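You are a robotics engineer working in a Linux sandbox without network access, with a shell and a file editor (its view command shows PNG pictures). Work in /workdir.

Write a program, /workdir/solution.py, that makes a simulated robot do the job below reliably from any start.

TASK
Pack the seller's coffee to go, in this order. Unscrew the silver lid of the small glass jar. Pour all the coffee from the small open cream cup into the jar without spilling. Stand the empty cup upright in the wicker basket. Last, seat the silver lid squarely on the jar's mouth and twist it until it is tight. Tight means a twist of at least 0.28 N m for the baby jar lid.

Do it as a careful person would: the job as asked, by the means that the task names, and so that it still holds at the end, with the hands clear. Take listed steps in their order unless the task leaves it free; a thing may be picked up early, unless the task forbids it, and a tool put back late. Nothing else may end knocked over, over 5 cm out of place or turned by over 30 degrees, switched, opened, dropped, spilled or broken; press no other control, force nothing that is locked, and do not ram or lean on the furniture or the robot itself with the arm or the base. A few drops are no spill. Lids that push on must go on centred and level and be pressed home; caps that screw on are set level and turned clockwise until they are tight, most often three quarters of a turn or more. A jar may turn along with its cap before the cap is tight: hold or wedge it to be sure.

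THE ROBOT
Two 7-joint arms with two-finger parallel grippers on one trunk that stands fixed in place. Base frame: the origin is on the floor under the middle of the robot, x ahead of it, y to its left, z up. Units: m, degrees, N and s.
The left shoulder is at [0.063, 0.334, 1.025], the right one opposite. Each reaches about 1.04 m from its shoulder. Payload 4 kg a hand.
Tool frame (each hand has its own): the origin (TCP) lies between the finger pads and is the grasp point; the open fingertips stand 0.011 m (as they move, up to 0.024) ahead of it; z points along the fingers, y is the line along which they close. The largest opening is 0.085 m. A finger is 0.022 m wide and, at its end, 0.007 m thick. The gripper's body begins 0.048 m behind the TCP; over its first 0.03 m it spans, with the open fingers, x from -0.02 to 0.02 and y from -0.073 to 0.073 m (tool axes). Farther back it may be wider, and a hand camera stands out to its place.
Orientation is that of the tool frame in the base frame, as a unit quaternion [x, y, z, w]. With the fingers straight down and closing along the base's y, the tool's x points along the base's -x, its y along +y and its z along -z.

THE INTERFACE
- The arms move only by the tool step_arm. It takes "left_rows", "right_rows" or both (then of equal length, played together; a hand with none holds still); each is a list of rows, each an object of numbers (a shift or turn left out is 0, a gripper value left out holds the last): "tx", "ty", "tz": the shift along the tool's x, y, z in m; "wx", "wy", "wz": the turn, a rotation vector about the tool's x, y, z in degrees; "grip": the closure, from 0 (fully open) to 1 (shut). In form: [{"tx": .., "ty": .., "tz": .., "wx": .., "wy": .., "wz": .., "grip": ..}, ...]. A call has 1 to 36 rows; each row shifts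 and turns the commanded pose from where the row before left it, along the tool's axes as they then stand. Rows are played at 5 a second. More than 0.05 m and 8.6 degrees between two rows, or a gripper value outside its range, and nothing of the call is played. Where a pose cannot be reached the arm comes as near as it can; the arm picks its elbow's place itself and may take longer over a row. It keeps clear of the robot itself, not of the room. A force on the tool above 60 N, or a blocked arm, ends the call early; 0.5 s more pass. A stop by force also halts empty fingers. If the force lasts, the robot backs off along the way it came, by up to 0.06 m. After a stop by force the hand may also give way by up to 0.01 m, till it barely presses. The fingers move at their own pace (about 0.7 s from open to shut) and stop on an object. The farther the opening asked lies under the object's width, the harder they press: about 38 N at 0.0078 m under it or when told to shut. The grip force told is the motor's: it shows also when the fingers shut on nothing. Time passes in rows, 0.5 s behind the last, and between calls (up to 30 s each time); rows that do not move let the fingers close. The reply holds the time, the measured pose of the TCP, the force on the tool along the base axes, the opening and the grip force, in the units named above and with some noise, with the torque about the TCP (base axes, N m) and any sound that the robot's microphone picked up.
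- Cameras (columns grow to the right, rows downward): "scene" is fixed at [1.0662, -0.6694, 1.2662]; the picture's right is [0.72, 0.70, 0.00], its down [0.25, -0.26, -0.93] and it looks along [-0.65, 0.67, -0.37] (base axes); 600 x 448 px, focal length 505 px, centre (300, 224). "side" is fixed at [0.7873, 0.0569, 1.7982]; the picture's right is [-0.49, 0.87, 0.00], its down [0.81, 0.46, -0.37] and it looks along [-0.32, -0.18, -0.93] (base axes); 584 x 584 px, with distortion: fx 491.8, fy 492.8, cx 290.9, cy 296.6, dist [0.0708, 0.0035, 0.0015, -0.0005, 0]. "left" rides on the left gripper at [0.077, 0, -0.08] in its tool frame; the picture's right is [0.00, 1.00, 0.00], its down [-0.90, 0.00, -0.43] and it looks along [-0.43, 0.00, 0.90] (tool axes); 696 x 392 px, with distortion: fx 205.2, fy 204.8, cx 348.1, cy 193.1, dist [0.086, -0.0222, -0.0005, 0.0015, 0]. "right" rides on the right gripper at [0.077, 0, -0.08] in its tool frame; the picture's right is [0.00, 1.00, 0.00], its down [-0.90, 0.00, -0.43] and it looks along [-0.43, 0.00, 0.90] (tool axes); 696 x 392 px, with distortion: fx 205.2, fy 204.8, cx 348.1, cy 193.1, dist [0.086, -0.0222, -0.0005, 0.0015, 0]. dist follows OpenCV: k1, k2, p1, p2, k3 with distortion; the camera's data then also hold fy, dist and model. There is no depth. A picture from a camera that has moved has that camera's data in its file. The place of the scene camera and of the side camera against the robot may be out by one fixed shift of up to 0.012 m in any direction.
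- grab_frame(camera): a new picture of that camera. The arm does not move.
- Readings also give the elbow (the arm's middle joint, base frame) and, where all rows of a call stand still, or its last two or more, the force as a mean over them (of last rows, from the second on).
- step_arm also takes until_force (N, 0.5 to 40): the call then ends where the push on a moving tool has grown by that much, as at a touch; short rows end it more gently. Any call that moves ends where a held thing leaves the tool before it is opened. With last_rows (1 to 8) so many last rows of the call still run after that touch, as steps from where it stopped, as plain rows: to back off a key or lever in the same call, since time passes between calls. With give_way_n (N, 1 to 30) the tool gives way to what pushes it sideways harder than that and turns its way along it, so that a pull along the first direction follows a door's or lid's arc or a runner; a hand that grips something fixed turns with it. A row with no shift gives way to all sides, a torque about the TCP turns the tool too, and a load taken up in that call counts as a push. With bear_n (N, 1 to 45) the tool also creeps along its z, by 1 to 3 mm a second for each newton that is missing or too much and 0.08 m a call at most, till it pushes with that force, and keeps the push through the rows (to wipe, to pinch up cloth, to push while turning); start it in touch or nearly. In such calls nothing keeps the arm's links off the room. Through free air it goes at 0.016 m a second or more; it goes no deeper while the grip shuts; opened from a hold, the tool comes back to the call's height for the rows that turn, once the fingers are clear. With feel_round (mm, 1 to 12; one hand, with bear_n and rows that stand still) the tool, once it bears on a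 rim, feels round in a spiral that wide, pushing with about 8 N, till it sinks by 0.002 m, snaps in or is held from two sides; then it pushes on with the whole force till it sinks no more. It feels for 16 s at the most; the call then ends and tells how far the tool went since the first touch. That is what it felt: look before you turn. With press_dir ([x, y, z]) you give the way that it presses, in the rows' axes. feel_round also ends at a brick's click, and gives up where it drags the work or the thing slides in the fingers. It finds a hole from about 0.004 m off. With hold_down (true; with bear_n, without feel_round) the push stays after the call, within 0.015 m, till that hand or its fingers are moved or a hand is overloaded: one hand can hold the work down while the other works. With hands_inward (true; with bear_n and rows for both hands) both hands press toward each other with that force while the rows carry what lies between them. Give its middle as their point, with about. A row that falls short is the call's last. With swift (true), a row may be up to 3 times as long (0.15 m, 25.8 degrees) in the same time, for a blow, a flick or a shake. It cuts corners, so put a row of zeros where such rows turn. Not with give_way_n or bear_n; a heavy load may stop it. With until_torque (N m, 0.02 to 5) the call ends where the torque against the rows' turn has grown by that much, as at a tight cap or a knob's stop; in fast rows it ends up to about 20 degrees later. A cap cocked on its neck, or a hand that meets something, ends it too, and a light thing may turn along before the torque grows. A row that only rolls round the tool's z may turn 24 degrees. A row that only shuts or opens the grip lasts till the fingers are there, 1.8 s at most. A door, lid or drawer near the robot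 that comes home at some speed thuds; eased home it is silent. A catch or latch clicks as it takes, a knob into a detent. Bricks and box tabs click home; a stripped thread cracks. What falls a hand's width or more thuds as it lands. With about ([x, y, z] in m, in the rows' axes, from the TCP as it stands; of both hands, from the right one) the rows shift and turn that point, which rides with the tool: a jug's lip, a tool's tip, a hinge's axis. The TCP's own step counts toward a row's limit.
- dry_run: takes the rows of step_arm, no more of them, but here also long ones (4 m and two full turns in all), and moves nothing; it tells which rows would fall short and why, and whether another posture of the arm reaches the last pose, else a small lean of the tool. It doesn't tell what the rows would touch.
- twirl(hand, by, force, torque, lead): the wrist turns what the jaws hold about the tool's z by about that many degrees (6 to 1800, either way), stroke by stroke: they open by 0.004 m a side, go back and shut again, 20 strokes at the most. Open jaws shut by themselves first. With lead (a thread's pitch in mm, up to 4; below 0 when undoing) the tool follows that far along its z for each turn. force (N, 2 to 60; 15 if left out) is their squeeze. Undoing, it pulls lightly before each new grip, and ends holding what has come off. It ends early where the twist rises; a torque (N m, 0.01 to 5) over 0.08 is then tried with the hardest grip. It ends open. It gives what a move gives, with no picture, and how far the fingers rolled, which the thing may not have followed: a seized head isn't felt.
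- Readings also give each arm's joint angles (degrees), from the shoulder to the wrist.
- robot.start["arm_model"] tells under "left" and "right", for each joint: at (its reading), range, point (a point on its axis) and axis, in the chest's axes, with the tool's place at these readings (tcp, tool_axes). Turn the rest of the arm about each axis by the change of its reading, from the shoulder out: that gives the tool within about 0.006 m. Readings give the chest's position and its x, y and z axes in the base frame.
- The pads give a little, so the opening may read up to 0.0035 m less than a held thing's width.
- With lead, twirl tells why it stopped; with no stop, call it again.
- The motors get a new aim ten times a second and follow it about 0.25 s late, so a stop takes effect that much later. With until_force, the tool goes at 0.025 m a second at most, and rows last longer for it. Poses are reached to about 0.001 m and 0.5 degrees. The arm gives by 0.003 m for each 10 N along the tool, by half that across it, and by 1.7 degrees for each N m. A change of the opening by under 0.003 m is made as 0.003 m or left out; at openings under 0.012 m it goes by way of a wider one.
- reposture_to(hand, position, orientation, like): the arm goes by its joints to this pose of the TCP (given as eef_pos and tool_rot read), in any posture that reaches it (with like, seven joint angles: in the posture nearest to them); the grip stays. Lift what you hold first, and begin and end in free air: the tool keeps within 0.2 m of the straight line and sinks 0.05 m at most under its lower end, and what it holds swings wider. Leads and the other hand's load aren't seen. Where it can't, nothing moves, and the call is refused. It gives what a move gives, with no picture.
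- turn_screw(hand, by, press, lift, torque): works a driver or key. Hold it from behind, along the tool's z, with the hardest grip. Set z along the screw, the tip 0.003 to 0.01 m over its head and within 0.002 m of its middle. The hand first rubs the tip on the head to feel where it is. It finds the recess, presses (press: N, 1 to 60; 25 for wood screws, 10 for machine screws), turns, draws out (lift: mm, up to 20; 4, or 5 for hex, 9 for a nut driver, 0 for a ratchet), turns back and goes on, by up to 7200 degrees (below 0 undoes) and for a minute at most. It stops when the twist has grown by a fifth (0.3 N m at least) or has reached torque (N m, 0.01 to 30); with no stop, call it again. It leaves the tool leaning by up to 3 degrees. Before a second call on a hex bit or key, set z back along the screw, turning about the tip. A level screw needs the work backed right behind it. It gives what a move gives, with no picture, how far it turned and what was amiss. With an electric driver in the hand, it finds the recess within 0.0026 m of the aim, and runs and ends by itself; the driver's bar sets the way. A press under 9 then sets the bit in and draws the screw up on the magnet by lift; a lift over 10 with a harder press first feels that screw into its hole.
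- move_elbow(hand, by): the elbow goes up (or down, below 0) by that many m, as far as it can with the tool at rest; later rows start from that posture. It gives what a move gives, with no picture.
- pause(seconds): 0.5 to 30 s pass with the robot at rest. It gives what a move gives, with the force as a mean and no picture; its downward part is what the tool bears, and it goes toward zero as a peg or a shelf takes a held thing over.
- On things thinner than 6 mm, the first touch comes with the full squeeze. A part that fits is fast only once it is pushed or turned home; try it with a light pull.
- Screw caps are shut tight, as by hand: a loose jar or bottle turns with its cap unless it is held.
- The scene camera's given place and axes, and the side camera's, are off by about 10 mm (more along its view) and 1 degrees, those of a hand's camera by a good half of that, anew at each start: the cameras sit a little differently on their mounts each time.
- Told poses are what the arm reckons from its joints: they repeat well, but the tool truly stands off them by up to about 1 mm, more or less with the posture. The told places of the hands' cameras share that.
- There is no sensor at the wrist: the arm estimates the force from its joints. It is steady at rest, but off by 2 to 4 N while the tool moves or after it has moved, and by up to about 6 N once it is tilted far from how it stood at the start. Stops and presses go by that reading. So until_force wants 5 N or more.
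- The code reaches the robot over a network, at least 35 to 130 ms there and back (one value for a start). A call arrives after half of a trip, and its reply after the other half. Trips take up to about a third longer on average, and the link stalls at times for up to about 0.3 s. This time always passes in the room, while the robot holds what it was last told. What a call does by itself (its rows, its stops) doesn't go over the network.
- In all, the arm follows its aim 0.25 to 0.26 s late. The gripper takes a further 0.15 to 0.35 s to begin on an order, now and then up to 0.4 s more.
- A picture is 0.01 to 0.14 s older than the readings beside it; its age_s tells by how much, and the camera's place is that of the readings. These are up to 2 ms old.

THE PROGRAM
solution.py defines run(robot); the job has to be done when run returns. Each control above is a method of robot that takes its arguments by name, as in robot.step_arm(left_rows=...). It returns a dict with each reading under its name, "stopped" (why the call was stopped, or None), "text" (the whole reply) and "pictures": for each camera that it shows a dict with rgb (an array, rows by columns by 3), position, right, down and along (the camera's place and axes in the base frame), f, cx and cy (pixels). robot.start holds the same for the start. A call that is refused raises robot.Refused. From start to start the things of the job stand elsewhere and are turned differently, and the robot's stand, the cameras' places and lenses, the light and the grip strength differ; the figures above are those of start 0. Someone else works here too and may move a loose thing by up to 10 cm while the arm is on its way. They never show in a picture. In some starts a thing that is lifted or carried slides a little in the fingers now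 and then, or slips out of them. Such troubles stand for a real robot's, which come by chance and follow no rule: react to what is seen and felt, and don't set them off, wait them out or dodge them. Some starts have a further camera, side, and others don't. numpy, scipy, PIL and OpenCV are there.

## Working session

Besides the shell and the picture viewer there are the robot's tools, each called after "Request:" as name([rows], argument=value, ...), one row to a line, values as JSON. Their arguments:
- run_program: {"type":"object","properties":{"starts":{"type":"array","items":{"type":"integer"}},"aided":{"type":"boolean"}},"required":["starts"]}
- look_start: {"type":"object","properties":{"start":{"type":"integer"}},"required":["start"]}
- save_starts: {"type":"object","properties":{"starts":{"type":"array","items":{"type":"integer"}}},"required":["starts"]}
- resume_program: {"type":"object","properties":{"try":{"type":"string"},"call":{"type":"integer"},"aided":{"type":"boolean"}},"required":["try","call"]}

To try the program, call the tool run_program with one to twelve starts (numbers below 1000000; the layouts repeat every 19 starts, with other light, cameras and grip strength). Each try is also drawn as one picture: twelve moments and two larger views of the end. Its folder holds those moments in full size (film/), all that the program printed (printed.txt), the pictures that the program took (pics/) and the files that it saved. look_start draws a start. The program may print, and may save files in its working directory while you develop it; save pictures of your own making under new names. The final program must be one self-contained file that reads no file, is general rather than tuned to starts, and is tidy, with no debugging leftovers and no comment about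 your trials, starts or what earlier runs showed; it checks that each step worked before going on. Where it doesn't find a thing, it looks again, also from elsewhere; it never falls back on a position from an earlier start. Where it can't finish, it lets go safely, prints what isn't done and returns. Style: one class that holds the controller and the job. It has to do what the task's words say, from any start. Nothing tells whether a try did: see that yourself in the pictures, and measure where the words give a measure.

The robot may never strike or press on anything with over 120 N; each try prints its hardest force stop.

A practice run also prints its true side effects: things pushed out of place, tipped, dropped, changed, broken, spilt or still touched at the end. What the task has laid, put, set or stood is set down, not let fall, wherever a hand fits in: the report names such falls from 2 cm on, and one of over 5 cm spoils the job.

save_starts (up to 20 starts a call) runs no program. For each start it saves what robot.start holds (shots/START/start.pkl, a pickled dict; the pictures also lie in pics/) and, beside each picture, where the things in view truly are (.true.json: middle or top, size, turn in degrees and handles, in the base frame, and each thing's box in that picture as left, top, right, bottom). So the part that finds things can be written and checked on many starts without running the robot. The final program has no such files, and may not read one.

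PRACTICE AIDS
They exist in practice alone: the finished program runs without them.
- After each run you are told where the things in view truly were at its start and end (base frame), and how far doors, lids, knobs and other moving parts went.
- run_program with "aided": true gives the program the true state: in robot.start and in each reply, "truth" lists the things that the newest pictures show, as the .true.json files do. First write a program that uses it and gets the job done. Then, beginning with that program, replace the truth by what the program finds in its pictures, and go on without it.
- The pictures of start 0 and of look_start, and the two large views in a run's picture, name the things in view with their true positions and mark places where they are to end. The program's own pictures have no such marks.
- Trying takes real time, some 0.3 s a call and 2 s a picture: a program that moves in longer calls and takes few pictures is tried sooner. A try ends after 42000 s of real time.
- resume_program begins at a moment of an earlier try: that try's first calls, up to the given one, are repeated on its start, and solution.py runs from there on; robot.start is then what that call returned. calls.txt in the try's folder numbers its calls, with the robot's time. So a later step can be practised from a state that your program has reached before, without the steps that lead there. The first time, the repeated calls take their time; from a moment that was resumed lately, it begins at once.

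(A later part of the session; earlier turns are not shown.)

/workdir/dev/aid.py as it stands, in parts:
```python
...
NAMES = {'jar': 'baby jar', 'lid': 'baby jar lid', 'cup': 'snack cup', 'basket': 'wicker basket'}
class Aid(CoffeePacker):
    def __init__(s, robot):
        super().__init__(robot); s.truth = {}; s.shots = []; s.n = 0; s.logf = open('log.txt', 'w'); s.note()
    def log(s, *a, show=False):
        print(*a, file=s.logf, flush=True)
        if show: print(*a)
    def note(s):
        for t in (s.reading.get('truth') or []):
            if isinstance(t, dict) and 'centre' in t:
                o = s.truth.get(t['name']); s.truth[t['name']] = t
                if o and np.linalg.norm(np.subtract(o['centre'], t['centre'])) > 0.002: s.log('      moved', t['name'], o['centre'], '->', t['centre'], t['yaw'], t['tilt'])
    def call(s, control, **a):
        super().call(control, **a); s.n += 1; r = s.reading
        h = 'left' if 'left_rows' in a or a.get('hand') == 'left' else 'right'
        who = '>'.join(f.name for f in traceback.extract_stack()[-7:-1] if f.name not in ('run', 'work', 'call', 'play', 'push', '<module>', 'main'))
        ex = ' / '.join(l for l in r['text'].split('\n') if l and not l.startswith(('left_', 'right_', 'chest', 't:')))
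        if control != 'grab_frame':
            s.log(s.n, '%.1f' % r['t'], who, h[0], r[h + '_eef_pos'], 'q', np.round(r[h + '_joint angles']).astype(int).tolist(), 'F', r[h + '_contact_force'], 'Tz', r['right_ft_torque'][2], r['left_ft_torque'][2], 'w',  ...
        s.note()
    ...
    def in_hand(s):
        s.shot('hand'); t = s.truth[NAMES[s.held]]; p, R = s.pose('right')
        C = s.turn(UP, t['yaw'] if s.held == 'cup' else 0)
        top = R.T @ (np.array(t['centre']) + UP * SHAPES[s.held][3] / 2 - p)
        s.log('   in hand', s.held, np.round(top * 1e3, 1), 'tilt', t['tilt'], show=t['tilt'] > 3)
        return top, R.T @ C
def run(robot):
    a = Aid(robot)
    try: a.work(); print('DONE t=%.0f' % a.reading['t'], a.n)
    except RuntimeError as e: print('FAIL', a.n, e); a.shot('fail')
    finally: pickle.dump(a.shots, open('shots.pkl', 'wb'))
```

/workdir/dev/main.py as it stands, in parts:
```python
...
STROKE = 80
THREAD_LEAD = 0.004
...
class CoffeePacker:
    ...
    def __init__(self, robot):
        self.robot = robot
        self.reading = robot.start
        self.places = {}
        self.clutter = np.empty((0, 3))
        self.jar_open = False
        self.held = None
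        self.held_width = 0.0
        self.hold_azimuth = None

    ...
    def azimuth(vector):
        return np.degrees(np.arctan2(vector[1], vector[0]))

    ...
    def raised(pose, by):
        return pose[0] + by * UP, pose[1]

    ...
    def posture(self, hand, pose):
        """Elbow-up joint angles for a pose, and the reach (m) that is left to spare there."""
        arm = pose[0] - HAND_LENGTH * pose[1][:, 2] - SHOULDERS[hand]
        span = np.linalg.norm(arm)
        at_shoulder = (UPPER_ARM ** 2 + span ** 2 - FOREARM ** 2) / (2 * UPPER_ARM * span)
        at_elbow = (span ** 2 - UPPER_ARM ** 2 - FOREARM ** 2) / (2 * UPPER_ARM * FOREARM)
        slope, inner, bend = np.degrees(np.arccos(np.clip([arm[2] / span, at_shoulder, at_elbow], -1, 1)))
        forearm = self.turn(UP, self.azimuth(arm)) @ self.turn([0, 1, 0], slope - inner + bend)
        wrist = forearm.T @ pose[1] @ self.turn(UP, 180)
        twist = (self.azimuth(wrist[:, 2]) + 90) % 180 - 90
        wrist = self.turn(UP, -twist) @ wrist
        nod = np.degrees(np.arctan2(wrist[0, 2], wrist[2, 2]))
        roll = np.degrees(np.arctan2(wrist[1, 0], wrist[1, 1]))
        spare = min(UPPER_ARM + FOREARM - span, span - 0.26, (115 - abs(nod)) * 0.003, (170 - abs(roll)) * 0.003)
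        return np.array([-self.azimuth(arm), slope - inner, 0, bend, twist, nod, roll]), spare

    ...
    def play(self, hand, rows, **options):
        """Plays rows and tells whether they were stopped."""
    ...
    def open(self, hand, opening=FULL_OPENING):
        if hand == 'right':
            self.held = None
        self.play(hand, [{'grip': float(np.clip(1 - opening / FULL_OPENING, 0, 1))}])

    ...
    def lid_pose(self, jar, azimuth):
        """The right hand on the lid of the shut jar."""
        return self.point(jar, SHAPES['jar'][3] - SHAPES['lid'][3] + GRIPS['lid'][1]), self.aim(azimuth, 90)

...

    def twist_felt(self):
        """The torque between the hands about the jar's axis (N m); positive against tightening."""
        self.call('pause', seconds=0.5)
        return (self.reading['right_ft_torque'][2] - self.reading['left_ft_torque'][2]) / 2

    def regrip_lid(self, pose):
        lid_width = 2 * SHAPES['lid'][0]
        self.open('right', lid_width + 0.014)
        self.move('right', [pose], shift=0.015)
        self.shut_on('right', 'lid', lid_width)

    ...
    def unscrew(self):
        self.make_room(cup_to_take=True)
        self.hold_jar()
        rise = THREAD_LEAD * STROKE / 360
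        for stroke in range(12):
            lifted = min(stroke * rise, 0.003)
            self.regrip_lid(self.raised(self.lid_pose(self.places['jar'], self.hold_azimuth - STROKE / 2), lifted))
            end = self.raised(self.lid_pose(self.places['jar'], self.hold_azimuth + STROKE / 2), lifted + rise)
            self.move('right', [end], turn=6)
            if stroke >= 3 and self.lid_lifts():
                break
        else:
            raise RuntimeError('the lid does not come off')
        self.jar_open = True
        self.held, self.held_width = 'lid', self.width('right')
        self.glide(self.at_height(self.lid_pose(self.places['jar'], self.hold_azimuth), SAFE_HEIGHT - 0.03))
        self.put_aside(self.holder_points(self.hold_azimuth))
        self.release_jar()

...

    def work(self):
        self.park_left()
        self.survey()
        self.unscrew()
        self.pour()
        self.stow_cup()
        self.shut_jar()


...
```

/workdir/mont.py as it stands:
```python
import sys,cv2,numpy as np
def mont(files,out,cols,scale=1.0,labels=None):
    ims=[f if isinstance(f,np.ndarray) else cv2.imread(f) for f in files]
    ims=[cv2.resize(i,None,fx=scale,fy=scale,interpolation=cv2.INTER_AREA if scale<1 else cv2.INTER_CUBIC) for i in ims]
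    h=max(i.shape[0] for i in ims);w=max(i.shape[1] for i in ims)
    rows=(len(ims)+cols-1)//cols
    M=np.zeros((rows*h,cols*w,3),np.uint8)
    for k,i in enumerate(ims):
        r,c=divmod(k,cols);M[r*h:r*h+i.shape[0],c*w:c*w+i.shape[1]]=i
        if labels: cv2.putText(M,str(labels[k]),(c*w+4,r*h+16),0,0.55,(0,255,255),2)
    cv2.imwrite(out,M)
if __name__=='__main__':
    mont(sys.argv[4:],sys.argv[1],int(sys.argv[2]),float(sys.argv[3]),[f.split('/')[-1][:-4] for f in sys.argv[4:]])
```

View /workdir/runs/012_start38/film.png

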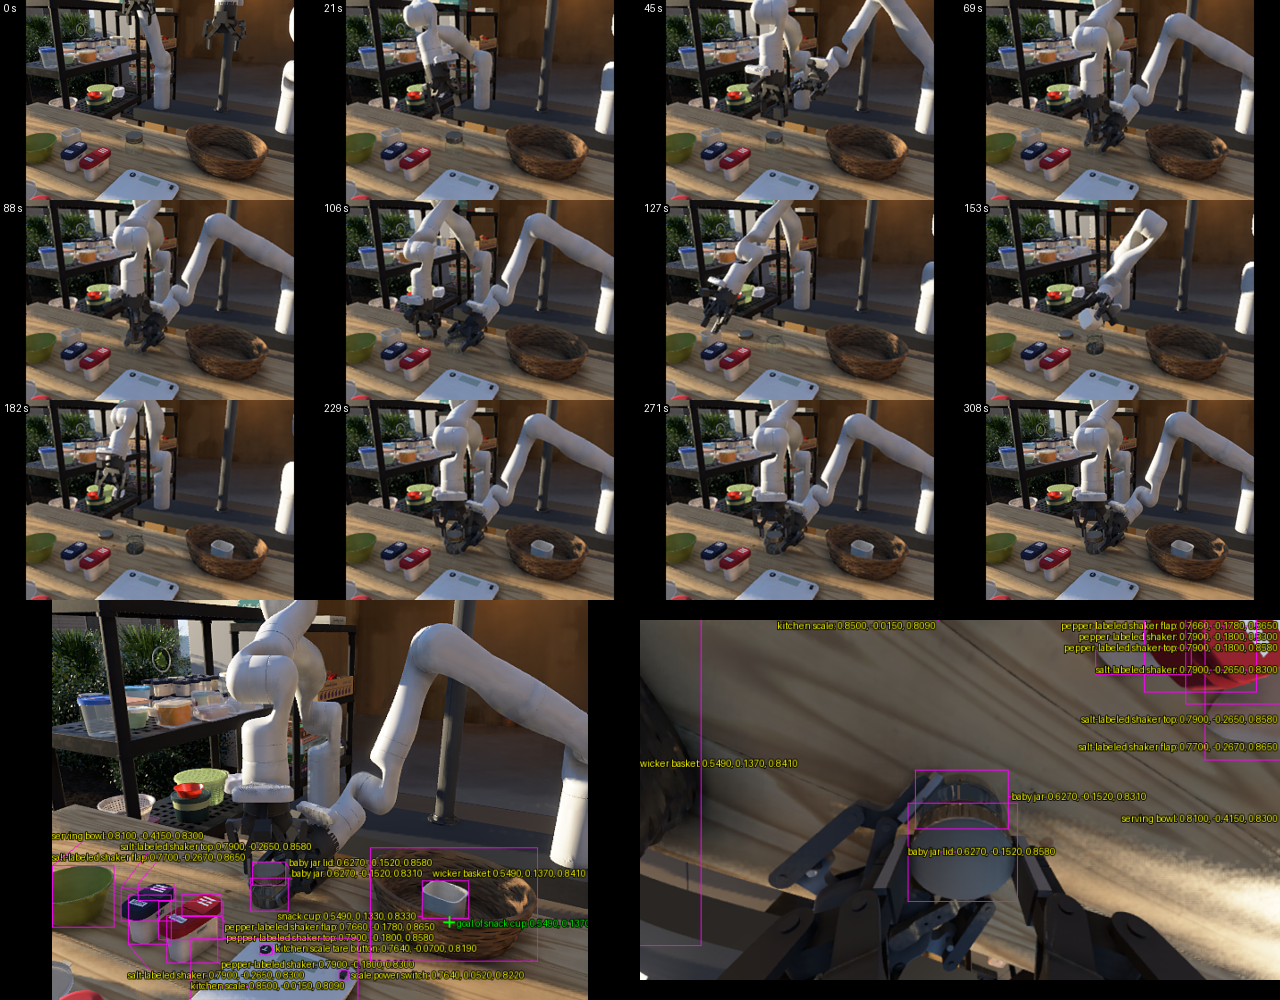

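```bash
cd /workdir; grep -v "moved coin" runs/012_start38/log.txt | sed -e 's/, / /g' -e 's/[a-z]* joints allow[^/]*//' | tail -32 | grep -v "regrip" | cut -c1-330; tail -32 runs/009_start0/printed.txt | cut -c1-120; grep -a "snack" runs/005_start0/printed.txt | cut -c1-150 | head -4; python3 - <<'E'
import pickle,numpy as np
m=pickle.load(open('shots/0/start.pkl','rb'))['arm_model']['right']
print(m['at']);print(np.round(m['axis'],2).tolist());print(m['range'])
E
```

```text
133 265.6 shut_jar r [0.6285 -0.1505 0.8729] q [23 47 12 67 -10 67 -61] F [-0.7 -0.6 4.1] Tz -0.2 -0.43 w 0.058 37.7 
134 266.7 _run_code>shut_jar>twist_felt r [0.6285 -0.1505 0.8729] q [23 47 12 67 -10 67 -61] F [-1.5 -0.6 5.6] Tz -0.19 -0.34 w 0.058 37.3 
138 273.8 _run_code>shut_jar>twist_felt r [0.6283 -0.1507 0.8713] q [14 48 -7 67 6 66 9] F [1.1 -0.5 0.5] Tz 0.0 -0.44 w 0.058 37.4 
139 277.0 shut_jar r [0.6283 -0.1509 0.871] q [17 47 -1 67 1 66 -14] F [-0.3 -0.4 0.4] Tz -0.11 -0.33 w 0.058 37.8 / stopped in row 8 (right hand): the torque grew by the amount asked; the commanded pose is now the measured one
140 278.1 _run_code>shut_jar>twist_felt r [0.6283 -0.1509 0.871] q [17 47 -1 67 1 66 -14] F [-0.4 -0.3 0.5] Tz -0.13 -0.3 w 0.058 37.5 
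144 284.4 _run_code>shut_jar>twist_felt r [0.6281 -0.151 0.8716] q [14 48 -7 67 6 66 9] F [0.5 0.2 1.2] Tz -0.12 -0.56 w 0.058 37.7 
145 285.4 shut_jar r [0.6281 -0.1509 0.8715] q [14 48 -7 67 5 66 6] F [0.6 1.4 0.6] Tz -0.49 -0.12 w 0.058 37.6 / stopped in row 3 (right hand): the torque grew by the amount asked; the commanded pose is now the measured one
146 286.5 _run_code>shut_jar>twist_felt r [0.6281 -0.151 0.8715] q [14 48 -7 67 5 66 6] F [-0.1 1.7 0.7] Tz -0.52 -0.1 w 0.058 37.5 
150 291.4 _run_code>shut_jar>twist_felt r [0.6282 -0.1512 0.8717] q [14 48 -7 67 6 66 9] F [0.4 0.3 0.4] Tz -0.14 -0.33 w 0.058 37.4 
151 292.5 shut_jar r [0.6281 -0.1513 0.8717] q [14 48 -7 67 5 66 6] F [0.5 0.2 0.4] Tz -0.08 -0.26 w 0.058 37.8 / stopped in row 3 (right hand): the torque grew by the amount asked; the commanded pose is now the measured one
152 293.6 _run_code>shut_jar>twist_felt r [0.6281 -0.1513 0.8717] q [14 48 -7 67 5 66 6] F [0.1 0.5 0.5] Tz -0.1 -0.25 w 0.058 37.5 
156 298.4 _run_code>shut_jar>twist_felt r [0.6281 -0.1513 0.8719] q [14 48 -7 67 6 66 9] F [-0.7 -0.2 0.7] Tz -0.05 -0.29 w 0.0576 38.0 
157 299.5 shut_jar r [0.6282 -0.1521 0.872] q [14 48 -7 67 6 66 8] F [-0.8 -0.6 0.8] Tz 0.08 -0.32 w 0.0576 38.1 / stopped in row 2 (right hand): the torque grew by the amount asked; the commanded pose is now the measured one
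158 300.6 _run_code>shut_jar>twist_felt r [0.6282 -0.1519 0.872] q [14 48 -7 67 6 66 8] F [-1.1 -0.7 0.8] Tz 0.06 -0.33 w 0.0576 38.1 
162 305.7 _run_code>shut_jar>twist_felt r [0.6279 -0.1514 0.8717] q [14 48 -7 67 6 66 9] F [0.0 -2.9 0.2] Tz 0.09 -0.32 w 0.0572 37.8 
163 306.7 shut_jar r [0.6268 -0.1518 0.8716] q [14 48 -7 67 6 66 8] F [-0.2 -1.9 0.5] Tz 0.1 -0.29 w 0.0572 37.6 / stopped in row 2 (right hand): the torque grew by the amount asked; the commanded pose is now the measured one
164 307.8 _run_code>shut_jar>twist_felt r [0.6271 -0.1518 0.8716] q [14 48 -7 67 6 66 8] F [-0.6 -1.1 0.7] Tz 0.09 -0.3 w 0.0572 37.5 
open 0.871 yaw 40.0 Tz 0.01 LTz 0.03 jar -180.0 lid 0.858 -100.0
regrip 0.8717 yaw 39.9 Tz 0.04 LTz 0.13 jar -180.0 lid 0.858 -100.0
more 0.8717 yaw 37.6 Tz -0.01 LTz 0.1 jar -180.0 lid 0.858 -102.0
more 0.8716 yaw 34.6 Tz 0.04 LTz 0.09 jar -180.0 lid 0.858 -105.0
more 0.8716 yaw 31.4 Tz 0.14 LTz -0.05 jar 180.0 lid 0.858 -109.0
more 0.8716 yaw 28.4 Tz 0.29 LTz -0.33 jar 180.0 lid 0.858 -112.0
more 0.8715 yaw 25.7 Tz 0.42 LTz -0.43 jar 180.0 lid 0.858 -114.0
more 0.8715 yaw 22.7 Tz 0.33 LTz -0.32 jar 180.0 lid 0.858 -117.0
more 0.8713 yaw 19.8 Tz 0.35 LTz -0.38 jar 179.0 lid 0.858 -120.0
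more 0.8713 yaw 17.1 Tz 0.51 LTz -0.43 jar 179.0 lid 0.858 -123.0
more 0.8713 yaw 14.2 Tz 0.53 LTz -0.42 jar 179.0 lid 0.858 -126.0
more 0.8712 yaw 11.2 Tz 0.54 LTz -0.4 jar 179.0 lid 0.858 -129.0
more 0.8712 yaw 8.6 Tz 0.65 LTz -0.57 jar 179.0 lid 0.858 -131.0
more 0.8712 yaw 5.4 Tz 0.83 LTz -0.68 jar 176.0 lid 0.858 -135.0
more 0.8712 yaw 2.3 Tz 0.75 LTz -0.56 jar 173.0 lid 0.858 -138.0
more 0.8712 yaw -1.0 Tz 0.49 LTz -0.3 jar 169.0 lid 0.858 -141.0
more 0.8711 yaw -4.2 Tz 0.33 LTz -0.25 jar 166.0 lid 0.858 -144.0
more 0.8714 yaw -6.4 Tz 0.75 LTz -0.81 jar 164.0 lid 0.858 -146.0
more 0.8715 yaw -10.3 Tz 0.35 LTz -0.45 jar 164.0 lid 0.858 -146.0
more 0.8717 yaw -13.0 Tz 0.57 LTz -0.57 jar 164.0 lid 0.858 -146.0
more 0.8717 yaw -15.3 Tz 0.81 LTz -0.85 jar 164.0 lid 0.858 -147.0
more 0.8717 yaw -18.3 Tz 1.06 LTz -1.1 jar 163.0 lid 0.858 -147.0
more 0.8717 yaw -20.9 Tz 1.22 LTz -1.36 jar 163.0 lid 0.858 -148.0
more 0.8716 yaw -23.7 Tz 1.39 LTz -1.49 jar 162.0 lid 0.858 -148.0
more 0.8716 yaw -26.7 Tz 1.28 LTz -1.36 jar 162.0 lid 0.858 -148.0
more 0.8712 yaw -30.6 Tz 0.77 LTz -0.81 jar 163.0 lid 0.858 -147.0
open 0.8713 yaw -32.2 Tz 0.03 LTz 0.07 jar 164.0 lid 0.858 -146.0
{'name': 'snack cup', 'centre': [0.696, -0.38, 0.826], 'size': [0.062, 0.054, 0.052], 'yaw': 164.0, 'tilt': 0, 'foot_top_z': [0.8, 0.852]}
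{'name': 'snack cup', 'centre': [0.696, -0.38, 0.826], 'size': [0.062, 0.054, 0.052], 'yaw': 164.0, 'tilt': 0, 'foot_top_z': [0.8, 0.852]}
{'name': 'snack cup', 'centre': [0.696, -0.38, 0.916], 'size': [0.062, 0.054, 0.052], 'yaw': 164.0, 'tilt': 0, 'foot_top_z': [0.89, 0.943]}
30 {'name': 'snack cup', 'centre': [0.623, -0.197, 0.899], 'size': [0.062, 0.054, 0.052], 'yaw': -144.0, 'tilt': 29, 'foot_top_z': [0.856, 0.942]} {'n
[10.83, 1.89, -0.69, 78.48, -0.09, 99.59, 168.3]
[[0.0, 0.0, 1.0], [-0.19, 0.98, 0.0], [-0.03, -0.01, -1.0], [-0.2, 0.98, 0.0], [-0.97, -0.2, -0.17], [-0.2, 0.98, 0.0], [-0.0, -0.0, 1.0]]
[[-175.0, 175.0], [-126.0, 126.0], [-175.0, 175.0], [2.0, 145.0], [-175.0, 175.0], [-117.0, 117.0], [-175.0, 175.0]]
```

```bash
cd /workdir; python3 - <<'E'
s=open('dev/main.py').read()
s=s.replace("""        return np.array([-self.azimuth(arm), slope - inner, 0, bend, twist, nod, roll]), spare""",
"""        mirror = 1 if hand == 'left' else -1
        return np.array([-mirror * self.azimuth(arm), slope - inner, 0, bend, mirror * twist, nod, mirror * roll]), spare""")
a=s.index("    def twist_felt"); b=s.index("    def regrip_lid")
s=s[:a]+s[b:]
a=s.index("        rise = THREAD_LEAD * STROKE / 360\n        for stroke in range(8)"); b=s.index("        self.jar_open = False\n        self.places.pop('lid')")
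s=s[:a]+"        self.tighten()\n"+s[b:]
s=s.replace("    def work(self):","""    def tighten(self):
        \"\"\"Turns the seated lid in small steps till both wrists feel that it is tight; returns the turn it took.\"\"\"
        step, twists = 8, []
        for _ in range(9):
            sunk = min(len(twists) * step / 360 * THREAD_LEAD, 0.003)
            self.regrip_lid(self.raised(self.lid_pose(self.places['jar'], self.hold_azimuth + STROKE / 2), 0.003 - sunk))
            left_at_rest = self.reading['left_ft_torque'][2]
            for _ in range(STROKE // step):
                sink = step / 360 * THREAD_LEAD if sunk < 0.003 else 0.0
                if self.play('right', [{'wz': step / 2, 'tz': sink / 2}] * 2 + [{}] * 2):
                    raise RuntimeError('the hand was stopped while it turned the lid')
                twists.append((self.reading['right_ft_torque'][2] - self.reading['left_ft_torque'][2] + left_at_rest) / 2)
                if len(twists) > 1 and min(twists[-2:]) > 0.5 or len(twists) > 4 and np.mean(twists[-5:]) > 0.38:
                    print('twists', np.round(twists, 2).tolist()[-12:], len(twists) * step)
                    return len(twists) * step
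        raise RuntimeError('the lid does not get tight')

    def work(self):""")
open('dev/main.py','w').write(s)
s=open('dev/aid.py').read()
s=s.replace("if isinstance(t, dict) and 'centre' in t:","if isinstance(t, dict) and 'centre' in t and t['name'] in NAMES.values():")
s=s.replace("if l and not l.startswith(('left_', 'right_', 'chest', 't:')))","if l and not l.startswith(('left_', 'right_', 'chest', 't:', 'left joints', 'right joints')))")
s=s.replace("'<module>', 'main'))","'<module>', 'main', '_run_code', '_run_module_as_main', 'move'))")
s=s.replace("s.log('   in hand', s.held, np.round(top * 1e3, 1), 'tilt', t['tilt'], show=t['tilt'] > 3)","s.log('   in hand', s.held, np.round(top * 1e3, 1), 'tilt', t['tilt']); s.tilts.append(t['tilt'])")
s=s.replace("s.n = 0;","s.n = 0; s.tilts = [];").replace("finally: pickle","finally: print('tilts', a.tilts); pickle")
s=s.replace("        s.note()\n    def shot","        if ex and 'stopped in row' not in ex and control != 'grab_frame': print(s.n, who, ex[:200])\n        s.note()\n    def shot")
open('dev/aid.py','w').write(s)
E
cat dev/main.py dev/aid.py > solution.py
```

```text
(no output)
```

Request:
run_program(starts=[34,30,40,44,39,45], aided=true)

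```text
start 34: the program ran to its end; ended at 348 s after 186 calls; force stops 0; side effects: none; picture: runs/013_start34/film.png
truly, at the start (base frame, m): baby jar middle [0.63, -0.05, 0.831], turned 180.0 degrees; snack cup middle [0.634, -0.126, 0.826], turned 6.0 degrees; wicker basket top [0.581, 0.245, 0.807], turned -83.0 degrees; baby jar lid middle [0.63, -0.05, 0.858], turned 180.0 degrees; wicker basket middle [0.581, 0.245, 0.841], turned -83.0 degrees; salt-labeled shaker flap middle [0.77, -0.167, 0.865], turned to -0.0 degrees (shut 0.0, open 120.0); pepper-labeled shaker flap middle [0.766, -0.078, 0.865], turned to -0.0 degrees (shut 0.0, open 120.0); salt-labeled shaker top middle [0.79, -0.165, 0.858], turned -176.0 degrees
truly, at the end (base frame, m): baby jar middle [0.628, -0.01, 0.831], turned -176.0 degrees; snack cup middle [0.598, 0.257, 0.833], turned -58.0 degrees; wicker basket top [0.581, 0.245, 0.807], turned -83.0 degrees; baby jar lid middle [0.628, -0.01, 0.858], turned -131.0 degrees; pepper-labeled shaker flap middle [0.766, -0.078, 0.865], turned to -0.0 degrees (shut 0.0, open 120.0); kitchen scale tare button middle [0.764, 0.03, 0.819], slid to -0.0 (shut 0.0, open 0.002); pepper-labeled shaker top middle [0.79, -0.08, 0.858], turned 175.0 degrees; pepper-labeled shaker middle [0.79, -0.08, 0.83], turned 175.0 degrees; salt-labeled shaker flap middle [0.77, -0.167, 0.865], turned to -0.0 degrees (shut 0.0, open 120.0); salt-labeled shaker top middle [0.79, -0.165, 0.858], turned -176.0 degrees; scale power switch middle [0.764, 0.152, 0.822], slid to 0.0 (shut 0.0, open 0.008); salt-labeled shaker middle [0.79, -0.165, 0.83], turned -176.0 degrees; kitchen scale middle [0.85, 0.085, 0.809], turned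 -90.0 degrees; wicker basket middle [0.581, 0.245, 0.841], turned -83.0 degrees; coin middle [0.76, 0.25, 0.801], turned 180.0 degrees; coin middle [0.76, 0.295, 0.801], turned -110.0 degrees
truly, parts that move: salt-labeled shaker flap turns from 0 (shut) to 120 (open) degrees: -0 at the start, -0 to -0 on the way, -0 at the end; pepper-labeled shaker flap turns from 0 (shut) to 120 (open) degrees: -0 at the start, -0 to -0 on the way, -0 at the end; kitchen scale tare button slides from 0 (shut) to 2 (open) mm: -0 at the start, -0 to -0 on the way, -0 at the end; scale power switch slides from 0 (shut) to 8 (open) mm: 0 at the start, 0 to 0 on the way, 0 at the end; dial turns from 0 (shut) to 355 (open) degrees: 0 at the start, 0 to 0 on the way, 0 at the end
twists [0.08, 0.03, 0.05, 0.03, 0.04, 0.08, 0.06, 0.21, 0.13, 0.37, 0.4, 1.26] 280
DONE t=348 186
tilts [1, 0, 0, 1, 1, 1, 0, 0]

start 30: the program ran to its end; ended at 163 s after 72 calls; force stops 0; side effects: red cup is still touched; picture: runs/013_start30/film.png
truly, at the start (base frame, m): baby jar middle [0.63, -0.15, 0.831], turned 180.0 degrees; snack cup middle [0.487, -0.12, 0.826], turned -174.0 degrees; wicker basket top [0.577, 0.306, 0.807], turned -180.0 degrees; wicker basket middle [0.577, 0.306, 0.841], turned -180.0 degrees; baby jar lid middle [0.63, -0.15, 0.858], turned 180.0 degrees
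truly, at the end (base frame, m): baby jar middle [0.63, -0.151, 0.831], turned 180.0 degrees; snack cup middle [0.65, -0.157, 0.923], turned -113.0 degrees; wicker basket top [0.577, 0.306, 0.807], turned -180.0 degrees; pepper-labeled shaker flap middle [0.766, -0.178, 0.865], turned to -0.0 degrees (shut 0.0, open 120.0); pepper-labeled shaker top middle [0.79, -0.18, 0.858], turned 175.0 degrees; baby jar lid middle [0.589, -0.272, 0.807], turned -173.0 degrees; pepper-labeled shaker middle [0.79, -0.18, 0.83], turned 175.0 degrees; salt-labeled shaker flap middle [0.77, -0.266, 0.865], turned to -0.0 degrees (shut 0.0, open 120.0); kitchen scale tare button middle [0.764, -0.07, 0.819], slid to -0.0 (shut 0.0, open 0.002); salt-labeled shaker top middle [0.79, -0.265, 0.858], turned -176.0 degrees; salt-labeled shaker middle [0.79, -0.265, 0.83], turned -176.0 degrees; scale power switch middle [0.764, 0.052, 0.822], slid to 0.0 (shut 0.0, open 0.008); kitchen scale middle [0.85, -0.015, 0.809], turned -90.0 degrees; serving bowl middle [0.81, -0.415, 0.83], turned 180.0 degrees; coin middle [0.76, 0.15, 0.801], turned -180.0 degrees; dial middle [0.99, -0.17, 0.848], turned to 0.0 degrees (shut 0.0, open 355.0)
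truly, parts that move: salt-labeled shaker flap turns from 0 (shut) to 120 (open) degrees: -0 at the start, -0 to -0 on the way, -0 at the end; pepper-labeled shaker flap turns from 0 (shut) to 120 (open) degrees: -0 at the start, -0 to -0 on the way, -0 at the end; kitchen scale tare button slides from 0 (shut) to 2 (open) mm: -0 at the start, -0 to -0 on the way, -0 at the end; scale power switch slides from 0 (shut) to 8 (open) mm: 0 at the start, 0 to 0 on the way, 0 at the end; dial turns from 0 (shut) to 355 (open) degrees: 0 at the start, 0 to 0 on the way, 0 at the end
FAIL 71 the right hand fell short of its goal
tilts [0, 0, 0]

start 40: the program ran to its end; ended at 43 s after 17 calls; force stops 0; side effects: none; picture: runs/013_start40/film.png
truly, at the start (base frame, m): baby jar middle [0.63, -0.15, 0.831], turned 180.0 degrees; snack cup middle [0.495, -0.339, 0.826], turned 112.0 degrees; wicker basket top [0.568, 0.055, 0.807], turned 92.0 degrees; baby jar lid middle [0.63, -0.15, 0.858], turned 180.0 degrees; wicker basket middle [0.568, 0.055, 0.841], turned 92.0 degrees
truly, at the end (base frame, m): baby jar middle [0.63, -0.15, 0.831], turned 180.0 degrees; snack cup middle [0.495, -0.339, 0.826], turned 112.0 degrees; wicker basket top [0.568, 0.055, 0.807], turned 92.0 degrees; baby jar lid middle [0.63, -0.15, 0.858], turned 180.0 degrees; pepper-labeled shaker flap middle [0.766, -0.178, 0.865], turned to -0.0 degrees (shut 0.0, open 120.0); pepper-labeled shaker top middle [0.79, -0.18, 0.858], turned 175.0 degrees; salt-labeled shaker flap middle [0.77, -0.266, 0.865], turned to -0.0 degrees (shut 0.0, open 120.0); kitchen scale tare button middle [0.764, -0.07, 0.819], slid to -0.0 (shut 0.0, open 0.002); pepper-labeled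 shaker middle [0.79, -0.18, 0.83], turned 175.0 degrees; salt-labeled shaker top middle [0.79, -0.265, 0.858], turned -176.0 degrees; salt-labeled shaker middle [0.79, -0.265, 0.83], turned -176.0 degrees; wicker basket middle [0.568, 0.055, 0.841], turned 92.0 degrees; scale power switch middle [0.764, 0.052, 0.822], slid to 0.0 (shut 0.0, open 0.008); kitchen scale middle [0.85, -0.015, 0.809], turned -90.0 degrees; serving bowl middle [0.81, -0.415, 0.83], turned 180.0 degrees; coin middle [0.76, 0.15, 0.801], turned -180.0 degrees
truly, parts that move: salt-labeled shaker flap turns from 0 (shut) to 120 (open) degrees: -0 at the start, -0 to -0 on the way, -0 at the end; pepper-labeled shaker flap turns from 0 (shut) to 120 (open) degrees: -0 at the start, -0 to -0 on the way, -0 at the end; kitchen scale tare button slides from 0 (shut) to 2 (open) mm: -0 at the start, -0 to -0 on the way, -0 at the end; scale power switch slides from 0 (shut) to 8 (open) mm: 0 at the start, 0 to 0 on the way, 0 at the end; dial turns from 0 (shut) to 355 (open) degrees: 0 at the start, 0 to 0 on the way, 0 at the end
FAIL 15 reposture_to was refused: it found no way there; nothing moved
tilts []

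start 44: the program ran to its end; ended at 310 s after 169 calls; force stops 0; side effects: none; picture: runs/013_start44/film.png
truly, at the start (base frame, m): baby jar middle [0.68, -0.05, 0.831], turned 180.0 degrees; snack cup middle [0.611, -0.192, 0.826], turned 140.0 degrees; wicker basket top [0.62, 0.245, 0.807], turned 89.0 degrees; wicker basket middle [0.62, 0.245, 0.841], turned 89.0 degrees
truly, at the end (base frame, m): baby jar middle [0.678, -0.048, 0.831], turned -175.0 degrees; snack cup middle [0.626, 0.248, 0.833], turned 121.0 degrees; wicker basket top [0.62, 0.245, 0.807], turned 89.0 degrees; baby jar lid middle [0.678, -0.048, 0.858], turned -134.0 degrees; pepper-labeled shaker flap middle [0.816, -0.078, 0.865], turned to -0.0 degrees (shut 0.0, open 120.0); pepper-labeled shaker top middle [0.84, -0.08, 0.858], turned 175.0 degrees; salt-labeled shaker flap middle [0.82, -0.167, 0.865], turned to -0.0 degrees (shut 0.0, open 120.0); kitchen scale tare button middle [0.814, 0.03, 0.819], slid to -0.0 (shut 0.0, open 0.002); pepper-labeled shaker middle [0.84, -0.08, 0.83], turned 175.0 degrees; salt-labeled shaker top middle [0.84, -0.165, 0.858], turned -176.0 degrees; salt-labeled shaker middle [0.84, -0.165, 0.83], turned -176.0 degrees; scale power switch middle [0.814, 0.152, 0.822], slid to 0.0 (shut 0.0, open 0.008); kitchen scale middle [0.9, 0.085, 0.809], turned -90.0 degrees; wicker basket middle [0.62, 0.245, 0.841], turned 89.0 degrees; serving bowl middle [0.86, -0.315, 0.83], turned 180.0 degrees; coin middle [0.81, 0.25, 0.801], turned 180.0 degrees
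truly, parts that move: salt-labeled shaker flap turns from 0 (shut) to 120 (open) degrees: -0 at the start, -0 to -0 on the way, -0 at the end; pepper-labeled shaker flap turns from 0 (shut) to 120 (open) degrees: -0 at the start, -0 to -0 on the way, -0 at the end; kitchen scale tare button slides from 0 (shut) to 2 (open) mm: -0 at the start, -0 to -0 on the way, -0 at the end; scale power switch slides from 0 (shut) to 8 (open) mm: 0 at the start, 0 to 0 on the way, 0 at the end; dial turns from 0 (shut) to 355 (open) degrees: 0 at the start, 0 to 0 on the way, 0 at the end
twists [0.04, -0.1, 0.04, 0.06, 0.06, 0.01, 0.09, 0.16, 0.27, 0.47, 0.42, 1.1] 280
DONE t=310 169
tilts [0, 0, 0, 4, 4, 7, 0, 0]

start 39: the program ran to its end; ended at 163 s after 72 calls; force stops 0; side effects: red cup is still touched; picture: runs/013_start39/film.png
truly, at the start (base frame, m): baby jar middle [0.63, -0.1, 0.831], turned 180.0 degrees; snack cup middle [0.533, -0.411, 0.826], turned 49.0 degrees; wicker basket top [0.547, 0.383, 0.807], turned -178.0 degrees; baby jar lid middle [0.63, -0.1, 0.858], turned 180.0 degrees
truly, at the end (base frame, m): baby jar middle [0.628, -0.099, 0.831], turned -176.0 degrees; snack cup middle [0.647, -0.096, 0.925], turned -80.0 degrees; wicker basket top [0.547, 0.383, 0.807], turned -178.0 degrees; pepper-labeled shaker flap middle [0.766, -0.128, 0.865], turned to -0.0 degrees (shut 0.0, open 120.0); pepper-labeled shaker top middle [0.79, -0.13, 0.858], turned 175.0 degrees; kitchen scale tare button middle [0.764, -0.02, 0.819], slid to -0.0 (shut 0.0, open 0.002); pepper-labeled shaker middle [0.79, -0.13, 0.83], turned 175.0 degrees; baby jar lid middle [0.63, -0.238, 0.807], turned 120.0 degrees; salt-labeled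 shaker flap middle [0.77, -0.217, 0.865], turned to -0.0 degrees (shut 0.0, open 120.0); salt-labeled shaker top middle [0.79, -0.215, 0.858], turned -176.0 degrees; salt-labeled shaker middle [0.79, -0.215, 0.83], turned -176.0 degrees; scale power switch middle [0.764, 0.102, 0.822], slid to 0.0 (shut 0.0, open 0.008); kitchen scale middle [0.85, 0.035, 0.809], turned -90.0 degrees; serving bowl middle [0.81, -0.365, 0.83], turned 180.0 degrees; coin middle [0.76, 0.2, 0.801], turned 180.0 degrees; dial middle [0.99, -0.12, 0.848], turned to 0.0 degrees (shut 0.0, open 355.0)
truly, parts that move: salt-labeled shaker flap turns from 0 (shut) to 120 (open) degrees: -0 at the start, -0 to -0 on the way, -0 at the end; pepper-labeled shaker flap turns from 0 (shut) to 120 (open) degrees: -0 at the start, -0 to -0 on the way, -0 at the end; kitchen scale tare button slides from 0 (shut) to 2 (open) mm: -0 at the start, -0 to -0 on the way, -0 at the end; scale power switch slides from 0 (shut) to 8 (open) mm: 0 at the start, 0 to 0 on the way, 0 at the end; dial turns from 0 (shut) to 355 (open) degrees: 0 at the start, 0 to 0 on the way, 0 at the end
FAIL 71 the right hand fell short of its goal
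tilts [0, 0, 0]

start 45: the program ran to its end; ended at 328 s after 170 calls; force stops 0; side effects: none; picture: runs/013_start45/film.png
truly, at the start (base frame, m): baby jar middle [0.63, -0.1, 0.831], turned 180.0 degrees; snack cup middle [0.64, -0.203, 0.826], turned 49.0 degrees; wicker basket top [0.572, 0.214, 0.807], turned 175.0 degrees; wicker basket middle [0.572, 0.214, 0.841], turned 175.0 degrees
truly, at the end (base frame, m): baby jar middle [0.628, -0.1, 0.831], turned 177.0 degrees; snack cup middle [0.577, 0.218, 0.833], turned 32.0 degrees; wicker basket top [0.572, 0.214, 0.807], turned 175.0 degrees; baby jar lid middle [0.628, -0.1, 0.858], turned -36.0 degrees; pepper-labeled shaker flap middle [0.766, -0.128, 0.865], turned to -0.0 degrees (shut 0.0, open 120.0); pepper-labeled shaker top middle [0.79, -0.13, 0.858], turned 175.0 degrees; salt-labeled shaker flap middle [0.77, -0.217, 0.865], turned to -0.0 degrees (shut 0.0, open 120.0); kitchen scale tare button middle [0.764, -0.02, 0.819], slid to -0.0 (shut 0.0, open 0.002); pepper-labeled shaker middle [0.79, -0.13, 0.83], turned 175.0 degrees; salt-labeled shaker top middle [0.79, -0.215, 0.858], turned -176.0 degrees; salt-labeled shaker middle [0.79, -0.215, 0.83], turned -176.0 degrees; scale power switch middle [0.764, 0.102, 0.822], slid to 0.0 (shut 0.0, open 0.008); kitchen scale middle [0.85, 0.035, 0.809], turned -90.0 degrees; wicker basket middle [0.572, 0.214, 0.841], turned 175.0 degrees; serving bowl middle [0.81, -0.365, 0.83], turned 180.0 degrees; coin middle [0.76, 0.2, 0.801], turned 180.0 degrees
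truly, parts that move: salt-labeled shaker flap turns from 0 (shut) to 120 (open) degrees: -0 at the start, -0 to -0 on the way, -0 at the end; pepper-labeled shaker flap turns from 0 (shut) to 120 (open) degrees: -0 at the start, -0 to -0 on the way, -0 at the end; kitchen scale tare button slides from 0 (shut) to 2 (open) mm: -0 at the start, -0 to -0 on the way, -0 at the end; scale power switch slides from 0 (shut) to 8 (open) mm: 0 at the start, 0 to 0 on the way, 0 at the end; dial turns from 0 (shut) to 355 (open) degrees: 0 at the start, 0 to 0 on the way, 0 at the end
twists [0.03, 0.08, 0.04, -0.02, 0.07, 0.12, 0.09, 0.17, 0.39, 0.4, 0.77, 1.23] 288
DONE t=328 170
tilts [0, 0, 0, 2, 2, 6, 0, 0]
```

```bash
cd /workdir; for s in 30 39; do tail -7 runs/013_start$s/log.txt | grep -v "moved\|in hand" | sed -e 's/, / /g' | cut -c1-420; done; for s in 34 44 45; do grep " pour" runs/013_start$s/log.txt | tail -5 | sed -e 's/, / /g' | cut -c1-150;  done; tail -4 runs/013_start40/log.txt | cut -c1-150; grep -h "hold_jar>travel l" runs/013*/log.txt | cut -c1-120; grep -h "in hand cup" runs/013_start4[45]/log.txt;  grep -h "shut_jar r" runs/013*/log.txt | cut -c1-120
```

```text
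67 152.1 pour>glide r [0.5717 -0.1956 0.9095] q [1 24 -16 123 142 5 -136] F [-0.6 -0.4 -0.7] Tz 0.24 -0.09 w 0.0541 38.8 
70 154.2 pour>glide r [0.61 -0.1847 0.9033] q [4 28 -11 116 140 3 -133] F [-0.6 1.0 0.5] Tz -0.04 -0.06 w 0.0541 38.3 
71 162.4 pour r [0.6469 -0.1569 0.9227] q [-31 91 -80 131 176 81 41] F [0.7 -1.3 -1.0] Tz 0.47 -0.17 w 0.0541 38.3 
67 152.9 pour>glide r [0.581 -0.1522 0.9089] q [5 26 -16 119 129 4 -122] F [-1.6 -1.1 0.0] Tz -0.26 -0.24 w 0.062 32.2 
70 154.8 pour>glide r [0.6155 -0.1383 0.9023] q [11 29 -8 113 126 1 -120] F [-2.6 -0.8 -0.3] Tz -0.13 -0.21 w 0.062 32.6 
71 162.8 pour r [0.6453 -0.0971 0.9261] q [-20 74 -64 128 175 78 18] F [-3.8 0.0 0.3] Tz -0.39 -0.13 w 0.062 31.8 
84 180.0 pour>glide r [0.5878 -0.0681 0.9087] q [29 28 5 112 -74 6 77] F [-0.2 -1.7 -0.8] Tz -0.2 -0.23 w 0.062 37.1 
87 181.7 pour>glide r [0.6208 -0.048 0.9025] q [35 33 14 106 -68 11 69] F [-0.8 -2.2 -0.8] Tz -0.12 -0.22 w 0.062 37.4 
88 189.5 pour r [0.6417 -0.0081 0.9241] q [18 55 -13 123 2 -80 149] F [0.8 -1.5 0.6] Tz -0.06 -0.36 w 0.062 37.0 
89 192.5 pour r [0.6419 -0.0082 0.924] q [18 55 -13 123 2 -79 149] F [0.8 -1.5 0.6] Tz -0.06 -0.35 w 0.062 36.9 
90 199.5 pour r [0.6204 -0.0479 0.9024] q [36 33 16 106 -72 11 73] F [-0.4 -2.3 -0.4] Tz -0.01 -0.19 w 0.062 36.5 
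67 144.8 pour>glide r [0.6332 -0.1041 0.9075] q [27 31 10 107 -64 9 66] F [-1.1 2.5 -1.1] Tz -0.08 0.07 w 0.0619 33.4 
70 146.5 pour>glide r [0.6665 -0.0857 0.904] q [32 36 18 100 -60 14 58] F [-1.8 2.1 -1.9] Tz -0.13 0.07 w 0.0619 33.5 
71 154.4 pour r [0.6896 -0.0464 0.923] q [16 55 -10 118 1 -75 148] F [-1.1 1.5 -0.1] Tz 0.21 -0.01 w 0.0619 32.7 
72 157.5 pour r [0.69 -0.0468 0.9233] q [16 55 -10 118 1 -75 148] F [-1.1 1.2 -0.1] Tz 0.24 0.0 w 0.0619 32.8 
73 164.8 pour r [0.6663 -0.0856 0.9044] q [34 36 20 100 -63 15 61] F [-1.6 1.9 -0.6] Tz -0.12 -0.05 w 0.0619 32.9 
67 149.3 pour>glide r [0.5764 -0.1517 0.908] q [21 24 5 121 -124 6 128] F [-1.5 -0.4 0.6] Tz 0.03 0.03 w 0.054 37.4 
70 151.4 pour>glide r [0.6122 -0.1346 0.9027] q [14 29 -5 113 -120 1 125] F [-1.9 -1.2 0.7] Tz 0.07 0.09 w 0.054 37.7 
71 160.7 pour r [0.6416 -0.1039 0.9249] q [9 55 -15 130 3 -86 151] F [-1.5 -1.5 1.4] Tz 0.35 0.15 w 0.0536 36.5 
72 163.9 pour r [0.6417 -0.1038 0.9247] q [9 55 -15 130 3 -86 151] F [-1.8 -1.4 1.4] Tz 0.33 0.15 w 0.0536 36.8 
73 171.6 pour r [0.6128 -0.1351 0.9018] q [22 29 6 114 -98 6 102] F [0.8 -1.3 -0.6] Tz 0.14 0.0 w 0.0536 36.5 
8 27.3 survey>travel r [0.6245, -0.1752, 0.9617] q [5, 37, -1, 74, -21, 65, 81] F [-0.2, -0.3, -0.6] Tz 0.01 0.15 w 0.0853 0.0 
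10 36.2 survey>travel r [0.6108, -0.1321, 0.9621] q [30, 36, 1, 74, 20, 64, -79] F [-0.5, -0.3, -0.4] Tz -0.01 0.14 w 0.0853 0.1 
12 41.1 survey>travel r [0.5968, -0.1607, 0.9492] q [16, 24, -2, 101, 1, 30, 0] F [-1.0, 1.1, -0.9] Tz -0.02 0.2 w 0.0853 0.1 
14 42.8 unscrew>hold_jar>travel r [0.6298, -0.1497, 0.9498] q [17, 44, -1, 59, 1, 77, 2] F [0.4, 1.8, -1.1] Tz -0.1 0.24 w 0.0853 0.0 
16 53.8 unscrew>hold_jar>travel l [0.6037, -0.0023, 0.9696] q [4, 45, -1, 96, -88, 64, 138] F [-0.4, 0.3, -1.2] Tz 0.01 
33 81.7 unscrew>hold_jar>travel l [0.4823, 0.0158, 0.9698] q [63, 32, 0, 134, -58, -62, 12] F [2.4, 2.3, -3.0] Tz -0.08 
110 232.4 shut_jar>hold_jar>travel l [0.4813, 0.0162, 0.9695] q [63, 32, 0, 134, -58, -62, 12] F [1.0, 0.9, -1.9] Tz -0.
16 49.5 unscrew>hold_jar>travel l [0.4824, -0.0736, 0.97] q [69, 36, 0, 119, -69, -60, 24] F [0.6, 1.6, -2.1] Tz -0.15 -
16 48.9 unscrew>hold_jar>travel l [0.532, -0.0236, 0.9702] q [59, 35, 0, 124, -57, -57, 19] F [-0.5, 2.8, -1.4] Tz -0.12
93 195.6 shut_jar>hold_jar>travel l [0.5295, -0.0233, 0.9702] q [58, 35, 0, 124, -57, -57, 19] F [-0.1, 1.7, -1.2] Tz -0
16 50.6 unscrew>hold_jar>travel l [0.4997, -0.0254, 0.9701] q [47, 31, -1, 137, -20, -59, 5] F [-1.9, 2.4, 1.7] Tz 0.09 
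93 204.8 shut_jar>hold_jar>travel l [0.4822, -0.074, 0.9701] q [69, 37, 1, 119, -70, -59, 24] F [0.1, 1.4, 2.3] Tz 0.24 
   in hand cup [ 13.3   0.7 -17.9] tilt 0
   in hand cup [ 13.3   0.8 -18.1] tilt 0
   in hand cup [ 11.9   1.3 -16.8] tilt 4
   in hand cup [ 12.3   1.6 -17.5] tilt 4
   in hand cup [ 10.6   1.4 -16.6] tilt 7
   in hand cup [ 14.3  -1.  -18.4] tilt 0
   in hand cup [ 13.9   0.2 -18.3] tilt 0
   in hand cup [ 13.2  -0.4 -17.8] tilt 2
   in hand cup [ 14.5   0.1 -17.4] tilt 2
   in hand cup [ 12.8  -0.1 -18.1] tilt 6
133 266.0 shut_jar r [0.6283, -0.0095, 0.8756] q [27, 56, -6, 49, 6, 75, -2] F [0.2, 0.6, 1.2] Tz -0.05 -0.33 w 0.0576 3
116 228.6 shut_jar r [0.6778, -0.0475, 0.8752] q [22, 62, -8, 36, 7, 83, 3] F [0.5, 1.2, -2.1] Tz 0.05 -0.07 w 0.057 32.
116 241.2 shut_jar r [0.63, -0.1, 0.8754] q [18, 50, -8, 61, 6, 69, 4] F [0.4, -0.5, 2.3] Tz -0.04 -0.25 w 0.057 35.7 st
```

```bash
cd /workdir; python3 - <<'E'
import pickle,numpy as np,cv2
from mont import mont
S=pickle.load(open('runs/013_start44/shots.pkl','rb'))
print([(i,s['tag'],s['n']) for i,s in enumerate(S)])
sel=[9,10,11,12,14,16,17,19,20,22,24,25,26,27,31,34,35,37]
sel=[i for i in sel if i<len(S)]
mont([S[i]['pic']['rgb'][...,::-1].copy() for i in sel],'v/m.png',3,0.75,['%d %s'%(i,S[i]['tag']) for i in sel])
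E
```

```text
[(0, 's0', 3), (1, 's1', 5), (2, 's2', 7), (3, 'j0', 9), (4, 'j1', 11), (5, 'j2', 13), (6, 'jar', 15), (7, 'jar', 18), (8, 'jar', 20), (9, 'jar', 22), (10, 'jar', 24), (11, 'hand', 43), (12, 'lid', 50), (13, 'cup', 56), (14, 'cup', 58), (15, 'cup', 60), (16, 'hand', 64), (17, 'jar', 66), (18, 'jar', 68), (19, 'hand', 69), (20, 'hand', 74), (21, 'hand', 76), (22, 'basket', 78), (23, 'hand', 79), (24, 'basket', 81), (25, 'lid', 88), (26, 'jar', 90), (27, 'jar', 92), (28, 'jar', 95), (29, 'jar', 97), (30, 'jar', 99), (31, 'jar', 101), (32, 'lid', 104), (33, 'lid', 106), (34, 'lid', 108), (35, 'hand', 112), (36, 'hand', 114), (37, 'jar', 166)]
```

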